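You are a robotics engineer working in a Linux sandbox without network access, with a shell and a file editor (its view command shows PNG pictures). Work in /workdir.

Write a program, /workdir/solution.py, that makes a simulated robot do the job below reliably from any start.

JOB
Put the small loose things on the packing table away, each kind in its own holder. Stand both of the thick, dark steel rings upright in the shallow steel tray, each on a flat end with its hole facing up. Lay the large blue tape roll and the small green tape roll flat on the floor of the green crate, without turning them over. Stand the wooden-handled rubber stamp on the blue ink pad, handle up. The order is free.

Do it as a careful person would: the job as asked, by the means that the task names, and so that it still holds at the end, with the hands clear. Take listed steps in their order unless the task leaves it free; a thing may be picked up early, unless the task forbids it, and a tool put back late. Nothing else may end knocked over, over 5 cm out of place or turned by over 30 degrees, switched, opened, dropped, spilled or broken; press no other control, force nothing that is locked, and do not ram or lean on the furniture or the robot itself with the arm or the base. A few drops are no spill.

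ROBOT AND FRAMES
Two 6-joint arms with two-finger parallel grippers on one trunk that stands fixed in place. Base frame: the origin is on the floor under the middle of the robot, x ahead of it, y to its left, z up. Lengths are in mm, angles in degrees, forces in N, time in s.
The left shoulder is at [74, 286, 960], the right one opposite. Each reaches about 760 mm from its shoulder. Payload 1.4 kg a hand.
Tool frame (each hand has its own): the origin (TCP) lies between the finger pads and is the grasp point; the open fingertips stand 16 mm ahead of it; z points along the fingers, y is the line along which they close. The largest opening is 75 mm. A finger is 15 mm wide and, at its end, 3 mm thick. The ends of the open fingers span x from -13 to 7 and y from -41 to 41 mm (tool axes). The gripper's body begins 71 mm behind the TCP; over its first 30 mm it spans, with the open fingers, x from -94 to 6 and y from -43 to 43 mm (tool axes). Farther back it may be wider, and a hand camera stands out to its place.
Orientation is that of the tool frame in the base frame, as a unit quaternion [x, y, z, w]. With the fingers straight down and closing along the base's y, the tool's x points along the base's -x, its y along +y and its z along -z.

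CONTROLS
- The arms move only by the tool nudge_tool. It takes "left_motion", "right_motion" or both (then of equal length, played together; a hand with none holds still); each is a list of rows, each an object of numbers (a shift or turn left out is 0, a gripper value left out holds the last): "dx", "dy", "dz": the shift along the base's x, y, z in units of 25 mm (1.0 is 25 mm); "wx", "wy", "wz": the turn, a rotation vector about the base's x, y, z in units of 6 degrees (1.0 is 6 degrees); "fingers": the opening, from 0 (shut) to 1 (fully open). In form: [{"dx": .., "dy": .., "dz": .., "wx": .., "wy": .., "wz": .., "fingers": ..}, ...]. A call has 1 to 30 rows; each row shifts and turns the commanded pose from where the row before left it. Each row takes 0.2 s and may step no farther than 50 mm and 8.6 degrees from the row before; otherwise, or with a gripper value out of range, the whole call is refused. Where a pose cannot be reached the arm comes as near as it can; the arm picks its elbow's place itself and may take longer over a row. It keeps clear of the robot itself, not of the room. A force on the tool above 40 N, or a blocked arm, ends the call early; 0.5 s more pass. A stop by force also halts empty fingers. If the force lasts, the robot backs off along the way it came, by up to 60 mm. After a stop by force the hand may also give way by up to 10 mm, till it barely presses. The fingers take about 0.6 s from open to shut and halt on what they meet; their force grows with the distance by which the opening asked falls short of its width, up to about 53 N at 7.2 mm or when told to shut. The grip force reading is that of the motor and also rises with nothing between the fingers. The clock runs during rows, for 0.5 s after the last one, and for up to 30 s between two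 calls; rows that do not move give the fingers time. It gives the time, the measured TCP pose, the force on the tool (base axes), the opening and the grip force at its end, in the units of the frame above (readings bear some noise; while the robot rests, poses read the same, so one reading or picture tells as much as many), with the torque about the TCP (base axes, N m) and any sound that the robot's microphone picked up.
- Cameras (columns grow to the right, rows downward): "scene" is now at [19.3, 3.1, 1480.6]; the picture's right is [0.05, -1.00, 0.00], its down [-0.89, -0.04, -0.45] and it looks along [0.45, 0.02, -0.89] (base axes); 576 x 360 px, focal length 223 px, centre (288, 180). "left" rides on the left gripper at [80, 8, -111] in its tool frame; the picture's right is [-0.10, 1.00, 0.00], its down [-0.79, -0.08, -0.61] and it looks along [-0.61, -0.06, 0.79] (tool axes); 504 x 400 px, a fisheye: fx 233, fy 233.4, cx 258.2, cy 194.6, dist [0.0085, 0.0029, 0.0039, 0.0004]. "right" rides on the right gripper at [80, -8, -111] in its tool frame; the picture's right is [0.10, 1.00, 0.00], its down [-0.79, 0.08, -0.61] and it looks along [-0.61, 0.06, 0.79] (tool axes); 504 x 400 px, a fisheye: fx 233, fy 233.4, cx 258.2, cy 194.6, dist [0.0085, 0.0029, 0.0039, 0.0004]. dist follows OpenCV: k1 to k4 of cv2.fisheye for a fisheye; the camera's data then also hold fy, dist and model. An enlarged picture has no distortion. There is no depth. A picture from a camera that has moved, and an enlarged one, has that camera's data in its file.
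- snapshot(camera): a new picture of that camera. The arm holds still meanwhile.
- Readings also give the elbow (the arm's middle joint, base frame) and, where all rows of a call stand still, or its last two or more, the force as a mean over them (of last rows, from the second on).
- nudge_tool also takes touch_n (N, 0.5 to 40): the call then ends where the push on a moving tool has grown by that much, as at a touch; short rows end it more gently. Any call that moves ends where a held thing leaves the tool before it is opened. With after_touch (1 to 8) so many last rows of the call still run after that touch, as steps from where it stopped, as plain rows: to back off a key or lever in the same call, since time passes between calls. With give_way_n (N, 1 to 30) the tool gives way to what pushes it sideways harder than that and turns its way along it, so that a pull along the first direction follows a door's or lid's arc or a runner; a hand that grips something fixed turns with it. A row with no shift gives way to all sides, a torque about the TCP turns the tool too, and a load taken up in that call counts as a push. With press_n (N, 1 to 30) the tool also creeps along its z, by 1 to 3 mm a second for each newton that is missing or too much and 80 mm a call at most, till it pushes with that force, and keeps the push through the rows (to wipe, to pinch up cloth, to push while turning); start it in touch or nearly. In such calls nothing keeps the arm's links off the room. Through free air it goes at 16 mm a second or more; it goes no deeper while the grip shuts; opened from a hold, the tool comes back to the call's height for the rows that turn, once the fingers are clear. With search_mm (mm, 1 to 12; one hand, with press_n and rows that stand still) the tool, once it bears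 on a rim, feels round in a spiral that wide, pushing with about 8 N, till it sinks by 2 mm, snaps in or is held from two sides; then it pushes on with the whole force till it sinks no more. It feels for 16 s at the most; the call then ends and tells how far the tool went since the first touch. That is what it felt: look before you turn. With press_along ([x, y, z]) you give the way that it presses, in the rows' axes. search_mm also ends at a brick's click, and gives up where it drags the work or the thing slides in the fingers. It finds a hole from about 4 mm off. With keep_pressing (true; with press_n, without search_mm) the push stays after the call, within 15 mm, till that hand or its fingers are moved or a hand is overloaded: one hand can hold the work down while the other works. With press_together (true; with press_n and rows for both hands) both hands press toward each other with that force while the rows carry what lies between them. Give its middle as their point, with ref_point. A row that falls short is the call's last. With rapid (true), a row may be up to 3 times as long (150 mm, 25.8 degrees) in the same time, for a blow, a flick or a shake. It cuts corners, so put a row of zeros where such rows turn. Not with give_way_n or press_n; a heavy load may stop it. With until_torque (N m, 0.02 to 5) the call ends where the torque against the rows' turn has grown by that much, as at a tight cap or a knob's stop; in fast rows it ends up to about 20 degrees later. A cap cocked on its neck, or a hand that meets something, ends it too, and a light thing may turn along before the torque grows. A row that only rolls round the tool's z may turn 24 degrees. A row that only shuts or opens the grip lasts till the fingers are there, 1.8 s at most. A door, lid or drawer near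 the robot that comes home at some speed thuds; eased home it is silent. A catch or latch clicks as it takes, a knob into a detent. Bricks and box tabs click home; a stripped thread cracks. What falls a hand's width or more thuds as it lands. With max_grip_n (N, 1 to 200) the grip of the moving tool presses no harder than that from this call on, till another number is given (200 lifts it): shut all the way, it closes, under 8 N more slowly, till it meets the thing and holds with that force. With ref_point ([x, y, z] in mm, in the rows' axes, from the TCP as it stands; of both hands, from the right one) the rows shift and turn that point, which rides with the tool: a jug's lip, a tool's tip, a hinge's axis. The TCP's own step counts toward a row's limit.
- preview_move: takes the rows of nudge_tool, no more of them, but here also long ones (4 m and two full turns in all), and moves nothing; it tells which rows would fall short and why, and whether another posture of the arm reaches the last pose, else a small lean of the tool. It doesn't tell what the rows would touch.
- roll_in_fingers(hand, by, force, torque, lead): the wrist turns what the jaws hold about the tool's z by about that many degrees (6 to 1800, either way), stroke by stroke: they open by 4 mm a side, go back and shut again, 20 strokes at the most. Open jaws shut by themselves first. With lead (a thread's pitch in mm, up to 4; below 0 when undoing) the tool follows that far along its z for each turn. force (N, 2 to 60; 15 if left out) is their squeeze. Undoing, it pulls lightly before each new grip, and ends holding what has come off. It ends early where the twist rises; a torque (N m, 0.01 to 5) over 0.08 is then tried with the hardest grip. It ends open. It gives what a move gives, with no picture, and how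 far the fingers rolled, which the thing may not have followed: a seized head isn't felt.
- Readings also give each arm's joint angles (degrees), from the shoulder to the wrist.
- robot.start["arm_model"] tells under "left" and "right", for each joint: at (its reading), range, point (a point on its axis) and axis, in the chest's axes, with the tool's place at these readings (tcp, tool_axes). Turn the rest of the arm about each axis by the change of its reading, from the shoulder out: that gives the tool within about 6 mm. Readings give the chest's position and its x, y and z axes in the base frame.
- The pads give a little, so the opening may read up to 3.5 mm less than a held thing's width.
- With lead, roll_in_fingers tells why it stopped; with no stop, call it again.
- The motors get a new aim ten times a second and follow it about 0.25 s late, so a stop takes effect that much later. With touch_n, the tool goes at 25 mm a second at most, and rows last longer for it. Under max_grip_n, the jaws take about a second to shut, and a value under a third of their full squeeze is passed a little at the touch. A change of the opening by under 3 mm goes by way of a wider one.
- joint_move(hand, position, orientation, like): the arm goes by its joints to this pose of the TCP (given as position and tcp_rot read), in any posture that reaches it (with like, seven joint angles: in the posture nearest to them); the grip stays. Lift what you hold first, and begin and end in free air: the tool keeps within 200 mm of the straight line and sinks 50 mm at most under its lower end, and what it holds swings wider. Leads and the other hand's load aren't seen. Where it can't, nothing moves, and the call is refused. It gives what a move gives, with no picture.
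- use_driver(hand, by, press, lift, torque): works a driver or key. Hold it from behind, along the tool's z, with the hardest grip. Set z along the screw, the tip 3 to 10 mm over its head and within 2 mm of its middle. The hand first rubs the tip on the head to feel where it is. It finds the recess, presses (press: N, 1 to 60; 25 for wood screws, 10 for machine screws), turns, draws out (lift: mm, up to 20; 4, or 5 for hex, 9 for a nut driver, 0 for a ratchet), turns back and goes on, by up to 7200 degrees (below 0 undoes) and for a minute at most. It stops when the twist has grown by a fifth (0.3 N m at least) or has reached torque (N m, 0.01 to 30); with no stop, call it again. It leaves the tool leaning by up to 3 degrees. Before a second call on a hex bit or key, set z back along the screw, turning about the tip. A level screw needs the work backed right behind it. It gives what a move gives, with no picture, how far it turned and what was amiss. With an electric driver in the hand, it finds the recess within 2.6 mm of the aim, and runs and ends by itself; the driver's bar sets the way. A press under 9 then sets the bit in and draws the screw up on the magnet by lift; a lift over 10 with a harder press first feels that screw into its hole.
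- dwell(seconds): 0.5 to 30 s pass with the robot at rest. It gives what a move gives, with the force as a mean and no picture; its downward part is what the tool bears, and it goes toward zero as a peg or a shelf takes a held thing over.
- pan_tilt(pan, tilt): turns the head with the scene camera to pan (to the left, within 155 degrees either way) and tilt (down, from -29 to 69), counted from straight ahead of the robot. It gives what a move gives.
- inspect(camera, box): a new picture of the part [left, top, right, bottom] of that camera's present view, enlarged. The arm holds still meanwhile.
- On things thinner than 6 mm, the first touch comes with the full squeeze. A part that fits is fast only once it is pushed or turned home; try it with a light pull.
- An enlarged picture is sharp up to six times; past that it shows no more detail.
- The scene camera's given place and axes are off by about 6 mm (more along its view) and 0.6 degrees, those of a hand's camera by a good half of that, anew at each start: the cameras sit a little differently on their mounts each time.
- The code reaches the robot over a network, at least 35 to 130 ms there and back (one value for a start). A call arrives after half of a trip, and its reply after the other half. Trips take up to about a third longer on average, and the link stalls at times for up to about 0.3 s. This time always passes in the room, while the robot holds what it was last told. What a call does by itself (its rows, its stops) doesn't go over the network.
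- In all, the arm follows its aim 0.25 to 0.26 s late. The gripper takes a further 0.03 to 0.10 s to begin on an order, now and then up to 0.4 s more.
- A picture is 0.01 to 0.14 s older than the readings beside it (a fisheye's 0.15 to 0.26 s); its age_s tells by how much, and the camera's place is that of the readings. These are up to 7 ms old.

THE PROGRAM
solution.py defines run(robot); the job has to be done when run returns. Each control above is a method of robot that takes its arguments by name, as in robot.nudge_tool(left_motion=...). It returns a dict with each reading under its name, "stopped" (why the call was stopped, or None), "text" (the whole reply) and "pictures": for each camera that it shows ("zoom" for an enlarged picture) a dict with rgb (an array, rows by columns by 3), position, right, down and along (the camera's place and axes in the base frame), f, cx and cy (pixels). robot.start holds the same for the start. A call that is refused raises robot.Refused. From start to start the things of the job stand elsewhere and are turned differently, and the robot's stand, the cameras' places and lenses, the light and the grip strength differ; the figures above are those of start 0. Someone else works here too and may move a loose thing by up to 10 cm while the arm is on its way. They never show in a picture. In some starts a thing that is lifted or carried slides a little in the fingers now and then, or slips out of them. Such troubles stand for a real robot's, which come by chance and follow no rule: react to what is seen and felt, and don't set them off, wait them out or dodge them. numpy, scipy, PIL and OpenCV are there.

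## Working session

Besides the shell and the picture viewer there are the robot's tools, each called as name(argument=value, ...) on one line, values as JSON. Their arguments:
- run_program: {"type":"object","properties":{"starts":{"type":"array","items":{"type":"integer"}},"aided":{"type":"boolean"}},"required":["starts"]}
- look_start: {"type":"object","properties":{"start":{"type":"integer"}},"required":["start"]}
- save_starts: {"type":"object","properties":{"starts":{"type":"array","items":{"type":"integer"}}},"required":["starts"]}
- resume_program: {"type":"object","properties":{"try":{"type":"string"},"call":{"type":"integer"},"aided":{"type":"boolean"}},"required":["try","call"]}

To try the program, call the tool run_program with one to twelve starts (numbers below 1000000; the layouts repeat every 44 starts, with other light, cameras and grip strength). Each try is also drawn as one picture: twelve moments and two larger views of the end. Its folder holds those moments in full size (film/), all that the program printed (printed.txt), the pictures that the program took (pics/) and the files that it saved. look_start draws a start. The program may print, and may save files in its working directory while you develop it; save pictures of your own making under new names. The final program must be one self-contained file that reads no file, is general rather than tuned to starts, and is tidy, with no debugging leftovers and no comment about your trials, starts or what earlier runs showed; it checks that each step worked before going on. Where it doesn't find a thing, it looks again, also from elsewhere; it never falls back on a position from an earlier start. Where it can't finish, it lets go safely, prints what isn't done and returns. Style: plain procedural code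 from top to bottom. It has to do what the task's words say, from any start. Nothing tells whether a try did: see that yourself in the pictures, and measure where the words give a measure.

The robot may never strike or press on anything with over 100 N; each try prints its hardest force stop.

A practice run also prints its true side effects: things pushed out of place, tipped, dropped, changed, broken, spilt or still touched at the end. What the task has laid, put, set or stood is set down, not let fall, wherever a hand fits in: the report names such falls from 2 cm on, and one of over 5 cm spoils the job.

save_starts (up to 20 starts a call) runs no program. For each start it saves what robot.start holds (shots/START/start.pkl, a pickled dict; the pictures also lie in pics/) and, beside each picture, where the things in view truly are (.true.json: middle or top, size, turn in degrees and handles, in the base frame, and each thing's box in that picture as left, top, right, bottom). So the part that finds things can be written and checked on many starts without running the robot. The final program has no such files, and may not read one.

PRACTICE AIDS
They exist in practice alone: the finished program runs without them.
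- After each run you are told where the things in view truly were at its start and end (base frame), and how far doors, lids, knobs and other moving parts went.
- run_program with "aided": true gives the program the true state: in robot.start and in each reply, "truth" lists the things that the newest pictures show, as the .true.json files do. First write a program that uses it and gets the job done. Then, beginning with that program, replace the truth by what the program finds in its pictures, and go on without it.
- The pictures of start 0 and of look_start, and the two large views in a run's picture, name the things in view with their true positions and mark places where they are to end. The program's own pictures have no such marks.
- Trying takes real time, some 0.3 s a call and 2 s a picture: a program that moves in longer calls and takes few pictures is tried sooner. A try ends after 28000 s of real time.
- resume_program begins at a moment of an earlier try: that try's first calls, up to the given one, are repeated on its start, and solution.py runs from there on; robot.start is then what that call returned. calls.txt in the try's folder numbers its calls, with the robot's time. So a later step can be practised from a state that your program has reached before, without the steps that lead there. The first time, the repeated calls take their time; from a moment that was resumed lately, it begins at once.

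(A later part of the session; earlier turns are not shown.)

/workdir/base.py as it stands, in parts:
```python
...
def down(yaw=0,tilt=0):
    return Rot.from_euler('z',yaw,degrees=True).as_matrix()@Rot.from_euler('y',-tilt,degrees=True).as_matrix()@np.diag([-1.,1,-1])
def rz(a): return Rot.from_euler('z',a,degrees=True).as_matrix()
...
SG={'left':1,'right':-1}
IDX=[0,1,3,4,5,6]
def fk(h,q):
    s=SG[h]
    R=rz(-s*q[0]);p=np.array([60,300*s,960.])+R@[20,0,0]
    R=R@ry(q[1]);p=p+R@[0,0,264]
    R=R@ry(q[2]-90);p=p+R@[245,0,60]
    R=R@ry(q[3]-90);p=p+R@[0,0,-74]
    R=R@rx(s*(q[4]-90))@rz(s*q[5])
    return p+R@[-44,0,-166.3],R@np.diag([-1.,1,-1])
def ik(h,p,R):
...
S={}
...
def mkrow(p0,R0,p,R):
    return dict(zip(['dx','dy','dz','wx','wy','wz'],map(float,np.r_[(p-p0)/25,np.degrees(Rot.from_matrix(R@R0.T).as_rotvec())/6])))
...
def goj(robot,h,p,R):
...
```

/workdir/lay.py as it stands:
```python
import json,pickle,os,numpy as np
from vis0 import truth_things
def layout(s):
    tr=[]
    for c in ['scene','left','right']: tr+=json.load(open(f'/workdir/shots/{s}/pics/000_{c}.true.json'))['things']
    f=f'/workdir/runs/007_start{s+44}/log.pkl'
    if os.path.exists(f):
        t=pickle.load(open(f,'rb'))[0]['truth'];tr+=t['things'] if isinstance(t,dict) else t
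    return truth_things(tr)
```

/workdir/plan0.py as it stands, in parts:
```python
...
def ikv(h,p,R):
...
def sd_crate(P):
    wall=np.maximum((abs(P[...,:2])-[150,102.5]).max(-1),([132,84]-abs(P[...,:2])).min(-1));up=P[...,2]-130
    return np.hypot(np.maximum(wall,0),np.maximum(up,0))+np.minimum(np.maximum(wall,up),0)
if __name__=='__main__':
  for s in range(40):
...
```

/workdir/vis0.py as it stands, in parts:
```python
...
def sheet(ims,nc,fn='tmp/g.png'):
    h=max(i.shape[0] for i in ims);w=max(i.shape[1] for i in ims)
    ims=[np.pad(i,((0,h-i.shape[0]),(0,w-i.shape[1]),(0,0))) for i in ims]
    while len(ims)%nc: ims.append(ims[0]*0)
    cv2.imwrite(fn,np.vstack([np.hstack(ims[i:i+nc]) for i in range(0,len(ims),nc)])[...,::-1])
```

run_program(starts=[2], aided=true)

```text
start 2: the program ran to its end; ended at 60 s after 48 calls; force stops 0; side effects: none; picture: runs/009_start2/film.png
truly, at the start (base frame, mm): steel bush middle [406.0, -426.0, 765.0], turned -162.0 degrees; steel tray top [552.0, -399.0, 753.0], turned 1.0 degrees; steel bush middle [327.0, -303.0, 765.0], turned 118.0 degrees; masking tape middle [361.0, -88.0, 762.0], turned 136.0 degrees; insulating tape middle [462.0, 51.0, 759.0], turned 20.0 degrees; rubber stamp middle [316.0, 150.0, 789.0], turned -123.0 degrees; ink pad top [571.0, 179.0, 764.0], turned 2.0 degrees; bright green crate middle [570.0, -170.0, 815.0], turned -90.0 degrees; ink pad middle [569.0, 215.0, 758.0], turned 2.0 degrees; steel tray middle [552.0, -399.0, 762.0], turned 1.0 degrees
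truly, at the end (base frame, mm): steel bush middle [406.0, -426.0, 765.0], turned -162.0 degrees; steel tray top [552.0, -399.0, 753.0], turned 1.0 degrees; steel bush middle [327.0, -303.0, 765.0], turned 118.0 degrees; masking tape middle [361.0, -88.0, 762.0], turned 136.0 degrees; insulating tape middle [462.0, 51.0, 759.0], turned 20.0 degrees; rubber stamp middle [316.0, 150.0, 789.0], turned -123.0 degrees; ink pad top [571.0, 179.0, 764.0], turned 2.0 degrees; steel tray middle [552.0, -399.0, 762.0], turned 1.0 degrees; bright green crate middle [570.0, -170.0, 815.0], turned -90.0 degrees
[612.2, -170.4, 858.0] [-2.3, -0.1, 2.0] [0.0, 0.01, -0.06] None
[612.9, -170.0, 854.2] [-1.0, 0.3, 2.0] [0.01, 0.05, -0.05] None
[612.8, -170.1, 849.0] [-0.9, 0.3, 1.1] [0.0, 0.05, -0.05] None
[613.6, -169.5, 843.8] [-0.3, 0.5, 1.0] [-0.04, -0.01, -0.02] None
[614.5, -169.6, 838.8] [-1.8, -0.7, 1.3] [-0.01, 0.04, -0.02] None
[614.4, -169.7, 833.7] [-0.1, -0.4, 1.8] [-0.02, 0.05, -0.07] None
[614.5, -169.5, 831.9] [0.4, 0.3, 2.9] [-0.06, 0.46, -0.08] None
[614.6, -169.5, 831.6] [5.4, 2.8, 5.6] [-0.09, 0.85, -0.11] None
[614.6, -169.1, 831.4] [5.6, 1.0, 6.2] [-0.11, 1.06, -0.05] None
[614.5, -169.1, 831.6] [2.3, 1.1, 5.8] [-0.1, 0.77, -0.08] None
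[614.4, -169.0, 831.9] [0.3, 0.7, 3.8] [-0.13, 0.46, -0.03] None
[613.7, -169.7, 832.2] [-9.3, -1.4, 1.1] [0.03, -0.02, 0.0] None
[612.3, -170.0, 832.5] [-6.7, -1.4, -1.5] [0.0, -0.04, -0.03] None
[611.4, -169.7, 834.1] [-6.4, -1.9, -1.6] [0.01, -0.01, 0.01] None
table
[326.0, -384.2, 783.4] [-1.9, 1.2, -0.3] [-0.02, 0.07, -0.03] None
[327.9, -385.5, 780.8] [-1.3, 1.5, 1.2] [-0.03, 0.03, -0.03] None
[329.4, -385.7, 777.9] [-0.3, 0.8, 1.9] [-0.03, 0.05, -0.03] None
[330.6, -386.9, 773.7] [0.8, 1.0, 1.3] [-0.01, 0.05, -0.05] None
[330.2, -387.0, 770.1] [0.7, 0.6, 1.9] [-0.06, 0.08, -0.05] None
[331.1, -387.2, 768.0] [0.0, 1.1, 3.9] [0.09, 0.1, -0.06] None
[331.0, -387.3, 767.7] [0.4, -0.1, 7.3] [0.26, 0.18, -0.01] None
[331.0, -386.8, 767.1] [-3.1, 0.0, 11.6] [0.34, 0.08, 0.01] None
[331.1, -386.5, 767.3] [-2.5, 0.1, 8.6] [0.25, 0.02, 0.02] None
[331.2, -386.5, 767.9] [-0.3, -0.9, 3.8] [0.14, 0.1, 0.04] None
[331.2, -386.6, 768.1] [0.5, -1.0, 1.4] [0.07, -0.01, 0.01] None
[329.2, -385.8, 768.3] [1.5, -0.7, -1.8] [-0.04, -0.01, -0.01] None
[327.1, -385.6, 771.1] [1.6, -1.1, -2.1] [-0.01, -0.05, -0.03] None
[325.2, -384.6, 775.0] [-0.1, 0.3, -2.6] [-0.01, -0.04, -0.02] None
x
[326.3, -385.1, 775.7] [-0.7, 0.3, -2.6] [-0.05, -0.04, 0.01] None
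[326.9, -384.5, 775.7] [-1.5, 0.2, -1.7] [0.01, -0.03, 0.0] None
[328.7, -385.2, 776.6] [-1.6, 1.7, -1.3] [-0.02, -0.06, 0.03] None
[331.3, -385.8, 777.9] [-1.9, 0.4, -0.5] [-0.05, -0.03, -0.01] None
[333.1, -386.6, 779.0] [-0.7, -0.1, 0.3] [0.03, 0.02, 0.0] None
[333.0, -386.6, 779.1] [-0.4, 0.4, -0.1] [0.01, -0.03, 0.01] None
[333.0, -386.6, 779.1] [0.6, -0.2, 0.0] [0.01, 0.0, 0.0] None
[331.8, -386.5, 778.4] [2.0, 0.2, -1.0] [0.0, 0.03, 0.01] None
[329.3, -386.1, 777.6] [2.5, -0.3, -0.5] [0.06, 0.01, 0.02] None
[329.3, -386.1, 777.6] [2.8, -1.7, -0.7] [0.01, 0.02, -0.03] None
```

```bash
cd /workdir; cat runs/009_start2/printed.txt | head -16; python3 -c "
import cv2,glob,numpy as np
from vis0 import sheet
f=sorted(glob.glob('runs/009_start2/pics/*.png'))[3:]
sheet([(255*(cv2.imread(x)[...,::-1]/255)**.7).astype('u1') for x in f],2)"
```

```text
[612.2, -170.4, 858.0] [-2.3, -0.1, 2.0] [0.0, 0.01, -0.06] None
[612.9, -170.0, 854.2] [-1.0, 0.3, 2.0] [0.01, 0.05, -0.05] None
[612.8, -170.1, 849.0] [-0.9, 0.3, 1.1] [0.0, 0.05, -0.05] None
[613.6, -169.5, 843.8] [-0.3, 0.5, 1.0] [-0.04, -0.01, -0.02] None
[614.5, -169.6, 838.8] [-1.8, -0.7, 1.3] [-0.01, 0.04, -0.02] None
[614.4, -169.7, 833.7] [-0.1, -0.4, 1.8] [-0.02, 0.05, -0.07] None
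[614.5, -169.5, 831.9] [0.4, 0.3, 2.9] [-0.06, 0.46, -0.08] None
[614.6, -169.5, 831.6] [5.4, 2.8, 5.6] [-0.09, 0.85, -0.11] None
[614.6, -169.1, 831.4] [5.6, 1.0, 6.2] [-0.11, 1.06, -0.05] None
[614.5, -169.1, 831.6] [2.3, 1.1, 5.8] [-0.1, 0.77, -0.08] None
[614.4, -169.0, 831.9] [0.3, 0.7, 3.8] [-0.13, 0.46, -0.03] None
[613.7, -169.7, 832.2] [-9.3, -1.4, 1.1] [0.03, -0.02, 0.0] None
[612.3, -170.0, 832.5] [-6.7, -1.4, -1.5] [0.0, -0.04, -0.03] None
[611.4, -169.7, 834.1] [-6.4, -1.9, -1.6] [0.01, -0.01, 0.01] None
table
[326.0, -384.2, 783.4] [-1.9, 1.2, -0.3] [-0.02, 0.07, -0.03] None
```

View /workdir/tmp/g.png

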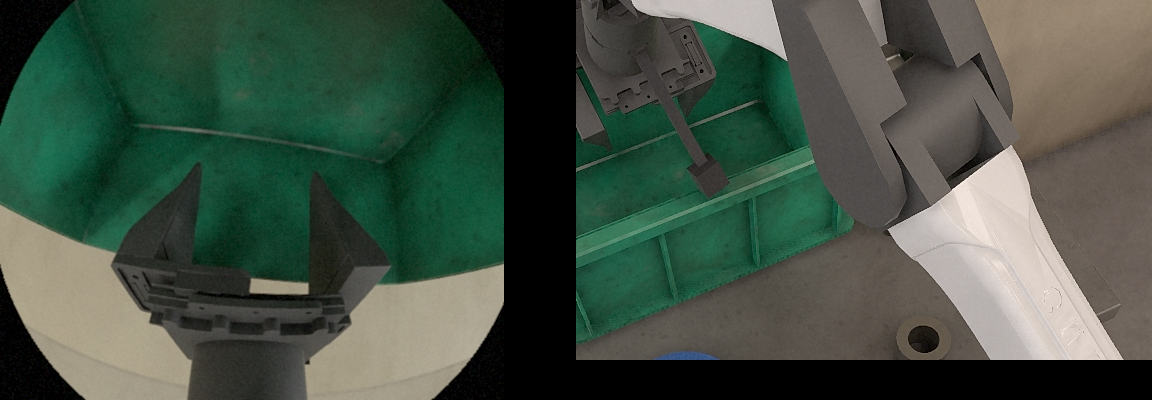

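```bash
cd /workdir; cat > plan2.py <<'E'
from plan0 import *
import sys
def handpts(h,o):
    P=[]
    for s in(1,-1):
        for z,x0,t in[(14,-7,3),(0,-20,8),(-19,-35,15),(-38,-50,22),(-56,-94,26),(-70,-94,26)]:
            P+=[[x,s*(o/2+t),z,0] for x in np.linspace(x0,7,2+(z<-30)+2*(z<-50))]
    P+=[[x,y,z,0] for x in(-94,-69,-44,-19,6) for y in(-43,43) for z in(-72,-92)]
    P+=[[-44,0,z,30] for z in np.arange(-105,-200,-15)]+[[-85,0,-105,16]]
    P+=[[x,0,-128,7] for x in range(-10,80,12)]+[[90,9*SG[h],-124,16]]
    return np.array(P,float)
rng=np.random.default_rng(0)
def solve(c,r,hh,offs,o,maxlean,need=8):
    best=(1e9,)
    for h in SG:
      H=handpts(h,o);a=np.degrees(np.arctan2(c['p'][1]-300*SG[h],c['p'][0]-60))
      for off in offs:
        lo=np.array([-(132-r-5),-(84-r-5),0,-180,-35,-maxlean]);hi=np.array([132-r-5,84-r-5,120,180,50,maxlean])
        G=rng.uniform(lo,hi,(6000,6))
        for it in range(14):
            ln=np.radians(G[:,5]);drop=G[:,2]+r*abs(np.sin(ln))-hh/2*(1-np.cos(ln))
            C=np.c_[G[:,:2],9+hh/2+drop]@c['R'].T+c['p']
            R0=Rot.from_euler('ZX',np.c_[G[:,3]+a,G[:,5]],degrees=True)
            R=(R0*Rot.from_euler('Y',-G[:,4],degrees=True)).as_matrix()*[-1,1,-1]
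            p=C-R[:,:,1]*off+R0.as_matrix()[:,:,2]*(18-hh/2)
            q,sl,jm=ikv(h,p,R)
            P=p[:,None]+H[:,:3]@R.transpose(0,2,1)
            cl=(np.minimum(sd_crate((P-c['p'])@c['R']),np.where(H[:,2]<-50,P[...,2]-759,99))-H[:,3]).min(1)
            cost=drop+10*(np.maximum(0,need-cl)+np.maximum(0,4-sl)+np.maximum(0,3-jm))
            i=np.argsort(cost)[:100]
            if cost[i[0]]<best[0]: best=(round(cost[i[0]]),h[0],off,G[i[0]].astype(int).tolist())
            G=np.clip(np.repeat(G[i],10,0)+rng.normal(size=(1000,6))*(hi-lo)*.06*.8**it,lo,hi)
    return best
if __name__=='__main__':
  for s in eval(sys.argv[1]):
    c=[t for t in layout(s) if t['kind']=='crate'][0]
    print(s,c['p'][:2],'blue',solve(c,56,25,(47,-47),34,40),'green',solve(c,31,19,(0,),72,45),'gwall',solve(c,31,19,(24,-24),26,45),flush=True)
E
time python3 plan2.py "[0,1,4,5,6,8,10,13,14,15,16,17,18,19,20,25,26,30,33,38]"
```

```text
0 [ 686. -141.] blue (7, 'r', -47, [71, 22, 0, -18, 23, 7]) green (9, 'r', 0, [26, 44, 0, 62, 14, -17]) gwall (2, 'r', -24, [86, 41, 0, -28, 17, 4])
1 [670. -95.] blue (7, 'r', -47, [70, 13, 0, -18, 24, 7]) green (9, 'r', 0, [23, 33, 0, 73, 15, -18]) gwall (5, 'r', -24, [84, -4, 0, -30, 19, 10])
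4 [ 753. -117.] blue (20, 'r', -47, [-60, 6, 0, -3, 41, 21]) green (37, 'r', 0, [-11, -43, 19, 68, 19, -40]) gwall (17, 'r', 24, [-38, -48, 0, 70, 16, -38])
5 [657.  21.] blue (13, 'r', 47, [67, -16, 0, 26, 32, -13]) green (15, 'r', 0, [28, -45, 2, -54, 16, 25]) gwall (10, 'r', 24, [74, -5, 0, 32, 23, -20])
6 [649. -12.] blue (9, 'l', 47, [71, -14, 0, 6, 26, -9]) green (12, 'l', 0, [30, -46, 0, -78, 10, 24]) gwall (9, 'r', 24, [46, 30, 0, 46, 23, -17])
8 [716.  48.] blue (17, 'l', 47, [-62, 9, 0, 14, 37, -17]) green (27, 'l', 0, [2, 24, 9, -92, 4, 41]) gwall (16, 'l', -24, [-36, 39, 0, -68, 14, 36])
10 [654. -46.] blue (10, 'r', 47, [-70, -18, 0, 33, 27, -10]) green (14, 'r', 0, [49, 13, 0, 119, -18, -30]) gwall (7, 'r', 24, [-59, -30, 0, 39, 20, -13])
13 [643.  -7.] blue (8, 'l', -47, [-71, -19, 0, -3, 24, 7]) green (12, 'l', 0, [-29, -47, 0, 84, -3, -23]) gwall (9, 'r', 24, [-63, -32, 0, 24, 23, -17])
14 [ 777. -107.] blue (28, 'r', -47, [57, 15, 0, 0, 49, 31]) green (65, 'r', 0, [67, -19, 59, -11, 48, 11]) gwall (54, 'r', 24, [40, 15, 36, 65, 41, -42])
15 [736.   3.] blue (46, 'l', -47, [-70, 6, 12, -24, 49, 39]) green (57, 'l', 0, [-95, 37, 38, -32, 43, 43]) gwall (65, 'l', 24, [-66, -4, 49, 27, 49, -33])
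16 [679. -41.] blue (10, 'r', -47, [71, 21, 0, -20, 28, 10]) green (13, 'r', 0, [26, -47, 0, -116, -14, 26]) gwall (12, 'r', 24, [3, 44, 0, 117, -19, -25])
17 [ 698. -156.] blue (7, 'r', -47, [-71, -22, 0, 11, 23, 6]) green (10, 'r', 0, [-8, -43, 0, 115, -17, -20]) gwall (5, 'r', 24, [-82, -12, 0, 3, 21, -10])
18 [631.  50.] blue (7, 'l', 47, [-71, -22, 0, 16, 24, -7]) green (0, 'l', 0, [39, 16, 0, -35, 49, 0]) gwall (5, 'l', -24, [56, 8, 0, -33, 49, 10])
19 [641. -50.] blue (9, 'r', -47, [67, -21, 0, -17, 26, 9]) green (13, 'r', 0, [16, 37, 0, -118, -5, 27]) gwall (1, 'r', 24, [-59, -17, 0, 40, 50, -1])
20 [ 726. -132.] blue (14, 'r', -47, [67, 4, 0, -17, 33, 15]) green (16, 'r', 0, [3, 33, 0, 87, -3, -35]) gwall (16, 'r', 24, [32, 15, 0, 77, 15, -33])
25 [694.  53.] blue (13, 'l', 47, [68, -12, 0, 19, 31, -13]) green (15, 'l', 0, [14, -48, 0, -76, 1, 31]) gwall (11, 'l', 24, [79, -1, 0, 20, 24, -21])
26 [682.   3.] blue (13, 'l', 47, [67, -22, 0, 16, 32, -14]) green (18, 'l', 0, [11, -39, 2, -79, 6, 34]) gwall (12, 'r', 24, [51, 33, 0, 49, 25, -24])
30 [727. -46.] blue (18, 'r', -47, [61, 22, 0, -13, 38, 19]) green (36, 'r', 0, [64, -27, 27, -15, 40, 17]) gwall (24, 'r', 24, [48, 21, 9, 58, 30, -31])
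33 [756. -36.] blue (29, 'r', -47, [60, -1, 0, 2, 49, 33]) green (62, 'r', 0, [69, -15, 57, -4, 48, 8]) gwall (40, 'r', -24, [59, -8, 25, -3, 49, 29])
38 [675.   5.] blue (14, 'r', -47, [-65, -18, 0, 0, 33, 14]) green (16, 'r', 0, [-7, -40, 0, 98, -8, -34]) gwall (13, 'r', 24, [-57, -33, 0, 77, 17, -27])
real	0m42.502s
user	0m41.717s
sys	0m0.854s
```

```bash
cd /workdir; cp base.py solution.py; cat >> solution.py <<'E'
def run(robot):
    S['r']=robot.start
    rng=np.random.default_rng(1);LOG=[]
    for h in SG:
        goj(robot,h,np.array([200,560*SG[h],1000]),down(60*SG[h],15))
    for h in SG:
        p,R=np.array([200,560*SG[h],1000.]),down(60*SG[h],15)
        S['r']=robot.joint_move(hand=h,position=list(p),orientation=list(map(float,Rot.from_matrix(R).as_quat())))
        qc=ik(h,p,R)
        for i in range(36):
            while 1:
                if i%4==0:
                    a=rng.uniform(-15,30)*SG[h];tilt=rng.uniform(10,55);r=rng.uniform(300,690)
                    q=ik(h,np.array([60,300*SG[h],rng.uniform(960,1000)])+rz(a)@[r,0,0],down(a+rng.uniform(-30,30),tilt))
                else: q=qc+rng.normal(size=6)*[4,2,1][i%4-1]
                if q is not None and q[2]>25 and abs(q[3])<84 and fk(h,q)[0][2]>935: break
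            n=int(max(3,np.abs(q-qc).max()/2.5,np.linalg.norm(fk(h,q)[0]-fk(h,qc)[0])/22))+1
            s=np.linspace(0,1,n+1)
            if i%8<4: s=np.sin(s*np.pi/2)
            P=[fk(h,qc+(q-qc)*t) for t in s]
            rw=[mkrow(*P[k],*P[k+1]) for k in range(n)]
            q0=np.array(S['r'][h+'_joint angles'])[IDX]
            for k in range(0,n,30):
                r=robot.nudge_tool(**{h+'_motion':rw[k:k+30]});S['r']=r
                if r['stopped']: print(r['stopped'])
            q1=np.array(r[h+'_joint angles'])[IDX]
            r=robot.dwell(seconds=1.5);S['r']=r
            LOG.append((h,i,qc,q,q0,q1,np.array(r[h+'_joint angles'])[IDX],r[h+'_contact_force']));qc=q
        goj(robot,h,np.array([200,560*SG[h],1000]),down(60*SG[h],15))
    pickle.dump(LOG,open('log.pkl','wb'))
E
python3 -c "
import pickle,numpy as np,cv2
from vis0 import sheet
ims=[]
for s in range(8):
  for h in ['left','right']:
    im=pickle.load(open(f'shots/{s}/start.pkl','rb'))['pictures'][h]['rgb'][140:330,100:420]
    im=cv2.resize((255*(im/255)**.6).astype('u1'),None,fx=1.5,fy=1.5)
    for x in range(0,480,60): im[::4,x]=255,0,0
    for y in range(0,280,60): im[y,::4]=255,0,0
    ims.append(im)
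sheet(ims,4)"
```

```text
(no output)
```

run_program(starts=[2,49], aided=true)

```text
start 2: the program ran to its end; ended at 309 s after 151 calls; force stops 0; side effects: none; picture: runs/010_start2/film.png
truly, at the start (base frame, mm): steel bush middle [406.0, -426.0, 765.0], turned -162.0 degrees; steel tray top [552.0, -399.0, 753.0], turned 1.0 degrees; steel bush middle [327.0, -303.0, 765.0], turned 118.0 degrees; masking tape middle [361.0, -88.0, 762.0], turned 136.0 degrees; insulating tape middle [462.0, 51.0, 759.0], turned 20.0 degrees; rubber stamp middle [316.0, 150.0, 789.0], turned -123.0 degrees; ink pad top [571.0, 179.0, 764.0], turned 2.0 degrees; bright green crate middle [570.0, -170.0, 815.0], turned -90.0 degrees; ink pad middle [569.0, 215.0, 758.0], turned 2.0 degrees; steel tray middle [552.0, -399.0, 762.0], turned 1.0 degrees
truly, at the end (base frame, mm): steel bush middle [406.0, -426.0, 765.0], turned -162.0 degrees; steel tray top [552.0, -399.0, 753.0], turned 1.0 degrees; steel bush middle [327.0, -303.0, 765.0], turned 118.0 degrees; masking tape middle [361.0, -88.0, 762.0], turned 136.0 degrees; insulating tape middle [462.0, 51.0, 759.0], turned 20.0 degrees; rubber stamp middle [316.0, 150.0, 789.0], turned -123.0 degrees; ink pad top [571.0, 179.0, 764.0], turned 2.0 degrees

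start 49: the program ran to its end; ended at 309 s after 151 calls; force stops 0; side effects: none; picture: runs/010_start49/film.png
truly, at the start (base frame, mm): steel bush middle [351.0, -396.0, 765.0], turned -43.0 degrees; steel tray top [563.0, -312.0, 753.0], turned -15.0 degrees; steel bush middle [356.0, -168.0, 765.0], turned 123.0 degrees; masking tape middle [390.0, -8.0, 762.0], turned -67.0 degrees; insulating tape middle [296.0, 144.0, 759.0], turned 138.0 degrees; rubber stamp middle [293.0, 370.0, 789.0], turned -13.0 degrees; ink pad top [564.0, 350.0, 764.0], turned 164.0 degrees; bright green crate middle [657.0, 21.0, 815.0], turned -123.0 degrees; ink pad middle [554.0, 315.0, 758.0], turned 164.0 degrees; steel tray middle [563.0, -312.0, 762.0], turned -15.0 degrees
truly, at the end (base frame, mm): steel bush middle [351.0, -396.0, 765.0], turned -43.0 degrees; steel tray top [563.0, -312.0, 753.0], turned -15.0 degrees; steel bush middle [356.0, -168.0, 765.0], turned 123.0 degrees; masking tape middle [390.0, -8.0, 762.0], turned -67.0 degrees; insulating tape middle [296.0, 144.0, 759.0], turned 138.0 degrees; rubber stamp middle [293.0, 370.0, 789.0], turned -13.0 degrees; ink pad top [564.0, 350.0, 764.0], turned 164.0 degrees
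```

View /workdir/tmp/g.png

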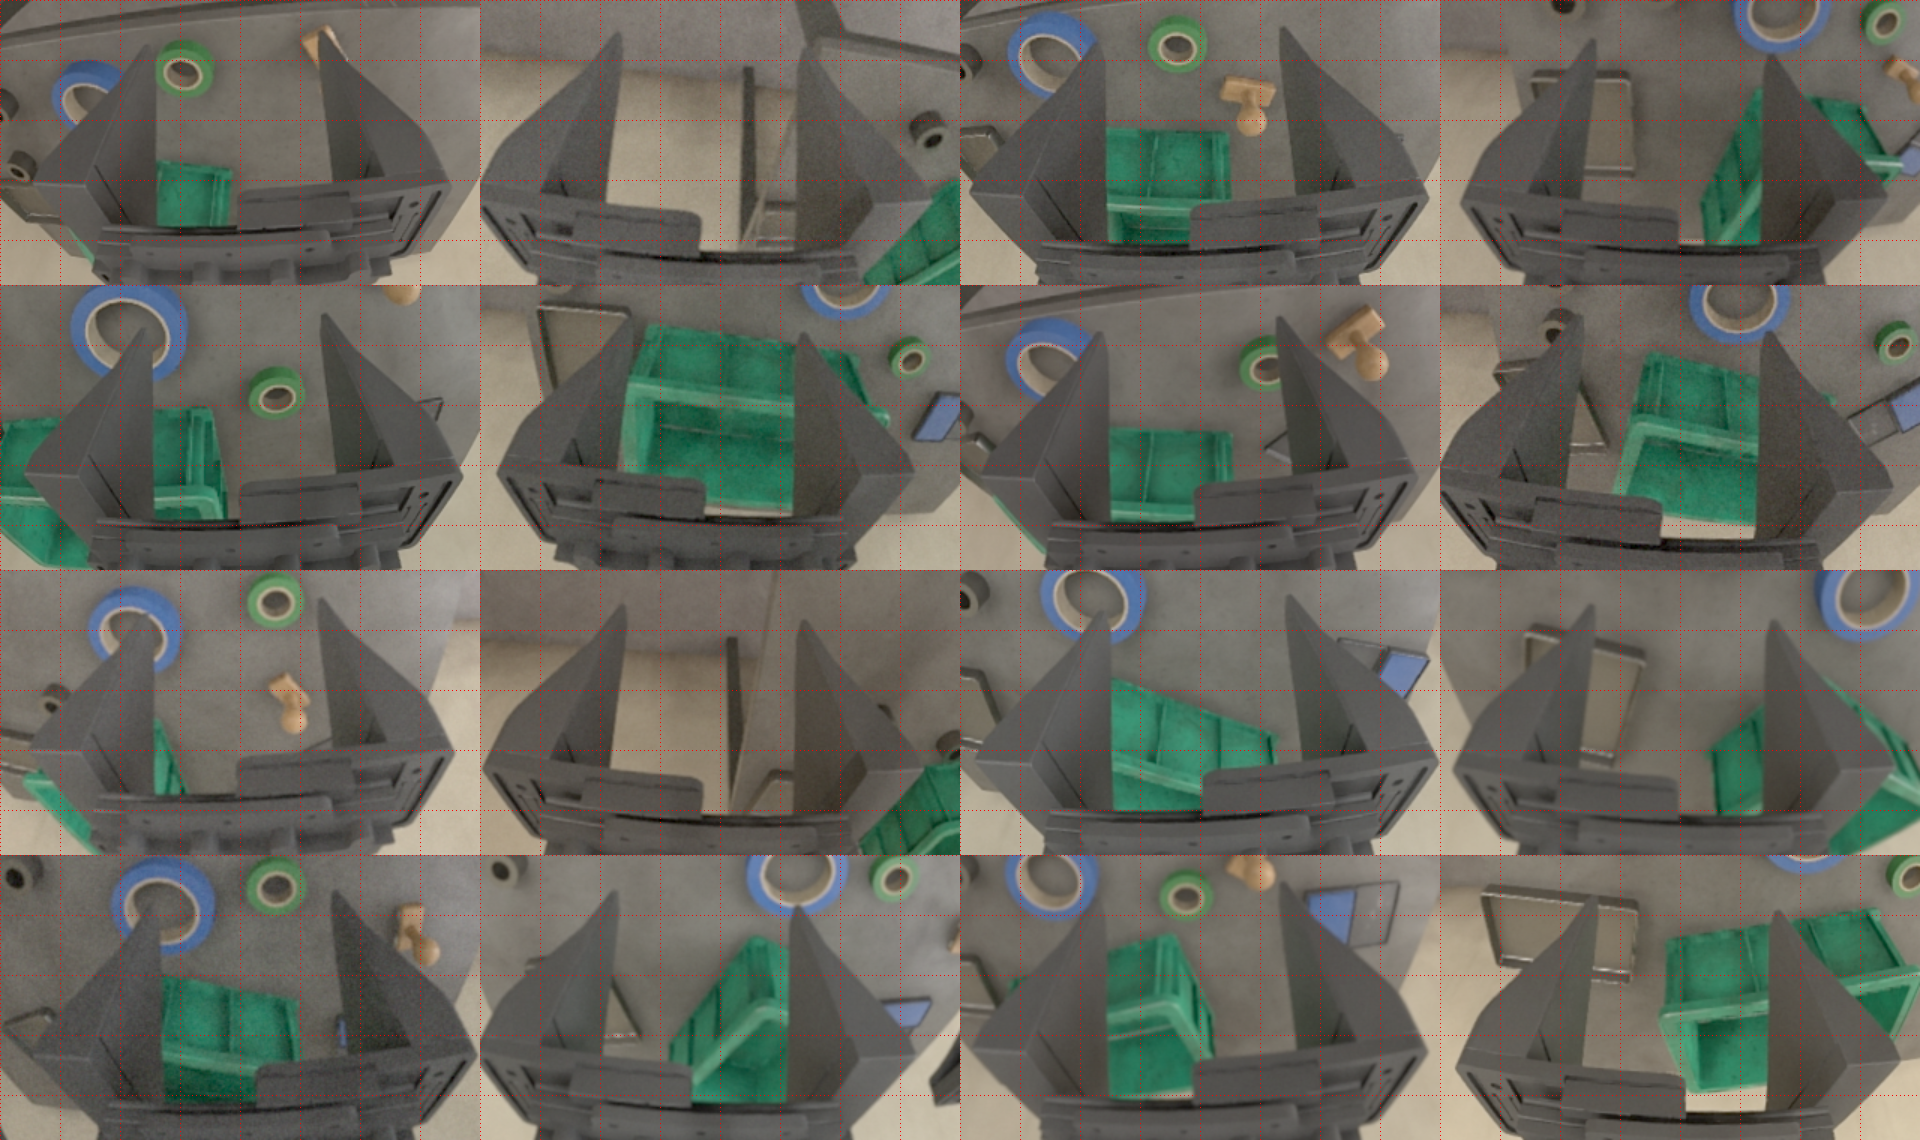

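```bash
cd /workdir && ls && cat base.py && cat plan0.py && cat lay.py
```

```text
base.py
kin.py
lay.py
pics
plan0.py
plan1.py
plan2.py
rect.py
runs
sheet.py
shots
solution.py
start0
t1.py
t2.py
t3.py
tab.py
tmp
view_grip.py
vis0.py
import numpy as np, pickle
from scipy.spatial.transform import Rotation as Rot
np.set_printoptions(precision=1,suppress=True,linewidth=200)
def down(yaw=0,tilt=0):
    return Rot.from_euler('z',yaw,degrees=True).as_matrix()@Rot.from_euler('y',-tilt,degrees=True).as_matrix()@np.diag([-1.,1,-1])
def rz(a): return Rot.from_euler('z',a,degrees=True).as_matrix()
def ry(a): return Rot.from_euler('y',a,degrees=True).as_matrix()
def rx(a): return Rot.from_euler('x',a,degrees=True).as_matrix()
SG={'left':1,'right':-1}
IDX=[0,1,3,4,5,6]
def fk(h,q):
    s=SG[h]
    R=rz(-s*q[0]);p=np.array([60,300*s,960.])+R@[20,0,0]
    R=R@ry(q[1]);p=p+R@[0,0,264]
    R=R@ry(q[2]-90);p=p+R@[245,0,60]
    R=R@ry(q[3]-90);p=p+R@[0,0,-74]
    R=R@rx(s*(q[4]-90))@rz(s*q[5])
    return p+R@[-44,0,-166.3],R@np.diag([-1.,1,-1])
def ik(h,p,R):
    s=SG[h]
    w=np.array(p)-R@[44,0,166.3]-[60,300*s,960.]
    a=np.degrees(np.arctan2(w[1],w[0]))
    M=rz(-a)@R@np.diag([-1.,1,-1])
    pit,yw,rl=Rot.from_matrix(M).as_euler('YXZ',degrees=True)
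    v=rz(-a)@w-ry(pit)@[0,0,-74]-[20,0,0]
    L=np.hypot(v[0],v[2]);l2=np.hypot(245,60)
    c=(L*L-264**2-l2*l2)/(2*264*l2)
    if abs(c)>1:return None
    e=np.arccos(c)
    q1=np.degrees(np.arctan2(v[0],v[2])-np.arctan2(l2*np.sin(e),264+l2*np.cos(e)))
    q2=np.degrees(e)+np.degrees(np.arctan2(60,245))
    q=np.array([-s*a,q1,q2,pit-q1-(q2-90)+90,90+s*yw,s*rl])
    if (q<[-148,-88,2,-88,2,-118]).any() or (q>[173,118,175,88,178,118]).any(): return None
    return q
S={}
def pose(h,r=None):
    r=r or S['r']
    return np.array(r[h+'_position']),Rot.from_quat(r[h+'_tcp_rot']).as_matrix()
def mkrow(p0,R0,p,R):
    return dict(zip(['dx','dy','dz','wx','wy','wz'],map(float,np.r_[(p-p0)/25,np.degrees(Rot.from_matrix(R@R0.T).as_rotvec())/6])))
def rows(h,p,R,step=30):
    p0,R0=pose(h)
    d=np.array(p)-p0;w=np.degrees(Rot.from_matrix(R@R0.T).as_rotvec())
    n=int(max(1,np.ceil(np.linalg.norm(d)/step),np.ceil(np.linalg.norm(w)/6)))
    return [dict(zip(['dx','dy','dz','wx','wy','wz'],map(float,np.r_[d/25/n,w/6/n])))]*n
def rep(h,p,R,r):
    pp,RR=pose(h)
    if S.get("verbose"): print(h,"t",r["t"],"err",pp-p,np.degrees(Rot.from_matrix(RR@R.T).as_rotvec()),r["stopped"],r[h+"_joint angles"],r[h+"_contact_force"])
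def go(robot,h,p,R,step=30,**k):
    r=robot.nudge_tool(**{h+'_motion':rows(h,p,R,step)},**k);S['r']=r
    rep(h,p,R,r)
    return r
def goj(robot,h,p,R):
    q1=ik(h,p,R)
    if q1 is None: print('unreachable',p);return None
    q0=np.array(S['r'][h+'_joint angles'])[IDX]
    for n in range(1,90):
        P=[fk(h,q0+(q1-q0)*i/n) for i in range(n+1)];P[0]=pose(h)
        rw=[mkrow(*P[i],*P[i+1]) for i in range(n)]
        if all(np.linalg.norm([r['dx'],r['dy'],r['dz']])<1.6 and np.linalg.norm([r['wx'],r['wy'],r['wz']])<1.3 for r in rw):break
    for i in range(0,n,28):
        r=robot.nudge_tool(**{h+'_motion':rw[i:i+28]+[{}]});S['r']=r
    rep(h,p,R,r)
    return r
from base import *
from lay import layout
def ikv(h,p,R):
    s=SG[h]
    w=p-R@np.array([44,0,166.3])-[60,300*s,960.]
    a=np.arctan2(w[:,1],w[:,0]);c,sn=np.cos(a)[:,None],np.sin(a)[:,None]
    M=R*[-1,1,-1];m0=c*M[:,0]+sn*M[:,1];m1=c*M[:,1]-sn*M[:,0];m2=M[:,2]
    pit=np.arctan2(m0[:,2],m2[:,2]);yw=-np.arcsin(np.clip(m1[:,2],-1,1));rl=np.arctan2(m1[:,0],m1[:,1])
    r=np.hypot(w[:,0],w[:,1])+74*np.sin(pit)-20;z=w[:,2]+74*np.cos(pit);l2=np.hypot(245,60)
    L=np.hypot(r,z);e=np.arccos(np.clip((L*L-264**2-l2*l2)/(2*264*l2),-1,1))
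    q1=np.arctan2(r,z)-np.arctan2(l2*np.sin(e),264+l2*np.cos(e));q2=e+np.arctan2(60,245)
    q=np.degrees(np.stack([-s*a,q1,q2,pit-q1-q2+np.pi,np.pi/2+s*yw,s*rl],1))
    return q,264+l2-L,np.minimum(q-[-148,-88,2,-88,2,-118],[173,118,175,88,178,118]-q).min(1)
def handpts(h,o):
    P=[]
    for s in(1,-1):
        for z,x0,t in[(14,-7,3),(0,-20,8),(-19,-35,15),(-38,-50,22),(-56,-94,26),(-70,-94,26)]:
            P+=[[x,s*(o/2+t),z,0] for x in np.linspace(x0,7,2+(z<-30))]
    P+=[[x,y,z,0] for x in(-94,-44,6) for y in(-43,43) for z in(-72,-92)]
    P+=[[-44,0,z,30] for z in(-110,-135,-160,-185)]+[[-85,0,-105,16]]
    P+=[[x,0,-128,6] for x in(0,20,40,60)]+[[90,9*SG[h],-124,17]]
    return np.array(P,float)
def sd_box(P,half,z0,z1):
    d=np.concatenate([abs(P[...,:2])-half,abs(P[...,2:]-(z0+z1)/2)-(z1-z0)/2],-1)
    return np.linalg.norm(np.maximum(d,0),axis=-1)+np.minimum(d.max(-1),0)
def sd_crate(P):
    wall=np.maximum((abs(P[...,:2])-[150,102.5]).max(-1),([132,84]-abs(P[...,:2])).min(-1));up=P[...,2]-130
    return np.hypot(np.maximum(wall,0),np.maximum(up,0))+np.minimum(np.maximum(wall,up),0)
if __name__=='__main__':
  for s in range(40):
    th=layout(s);c=[t for t in th if t['kind']=='crate'][0]
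    line=f"{s} {c['p'][:2]} {np.degrees(np.arctan2(c['R'][1,0],c['R'][0,0]))%180:.0f}"
    for kind,r,offs,o in(('blue',56,(47,-47),30),('green',31,(0,),72)):
        best=None
        for h in SG:
            G=np.array(np.meshgrid(np.linspace(-1,1,15)*(132-r-6),np.linspace(-1,1,5)*(84-r-6),np.arange(-130,131,10),np.arange(-10,61,5),offs)).reshape(5,-1).T
            C=np.c_[G[:,:2],0*G[:,0]]@c['R'].T+c['p']+[0,0,9+(20 if r>40 else 16)]
            a=np.degrees(np.arctan2(c['p'][1]-300*SG[h],c['p'][0]-60))
            R=Rot.from_euler('ZY',np.c_[G[:,2]+a,-G[:,3]],degrees=True).as_matrix()*[-1,1,-1]
            p=C-R[:,:,1]*G[:,4:]
            q,sl,jm=ikv(h,p,R);q2,sl2,jm2=ikv(h,p+[0,0,140],R)
            k=(sl>6)&(jm>3)&(sl2>3)&(jm2>1)
            if not k.any(): continue
            H=handpts(h,o);P=p[k,None]+H[:,:3]@R[k].transpose(0,2,1)
            cl=(sd_crate((P-c['p'])@c['R'])-H[:,3]).min(1)
            sc=np.minimum(cl,15)-abs(G[k,3])*.05;i=sc.argmax()
            if best is None or sc[i]>best[0]: best=(sc[i],h[0],round(cl[i]),G[k][i].astype(int).tolist())
        line+=f" | {kind} {best and best[1:]}"
    print(line)
import json,pickle,os,numpy as np
from vis0 import truth_things
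def layout(s):
    tr=[]
    for c in ['scene','left','right']: tr+=json.load(open(f'/workdir/shots/{s}/pics/000_{c}.true.json'))['things']
    f=f'/workdir/runs/007_start{s+44}/log.pkl'
    if os.path.exists(f):
        t=pickle.load(open(f,'rb'))[0]['truth'];tr+=t['things'] if isinstance(t,dict) else t
    return truth_things(tr)
```

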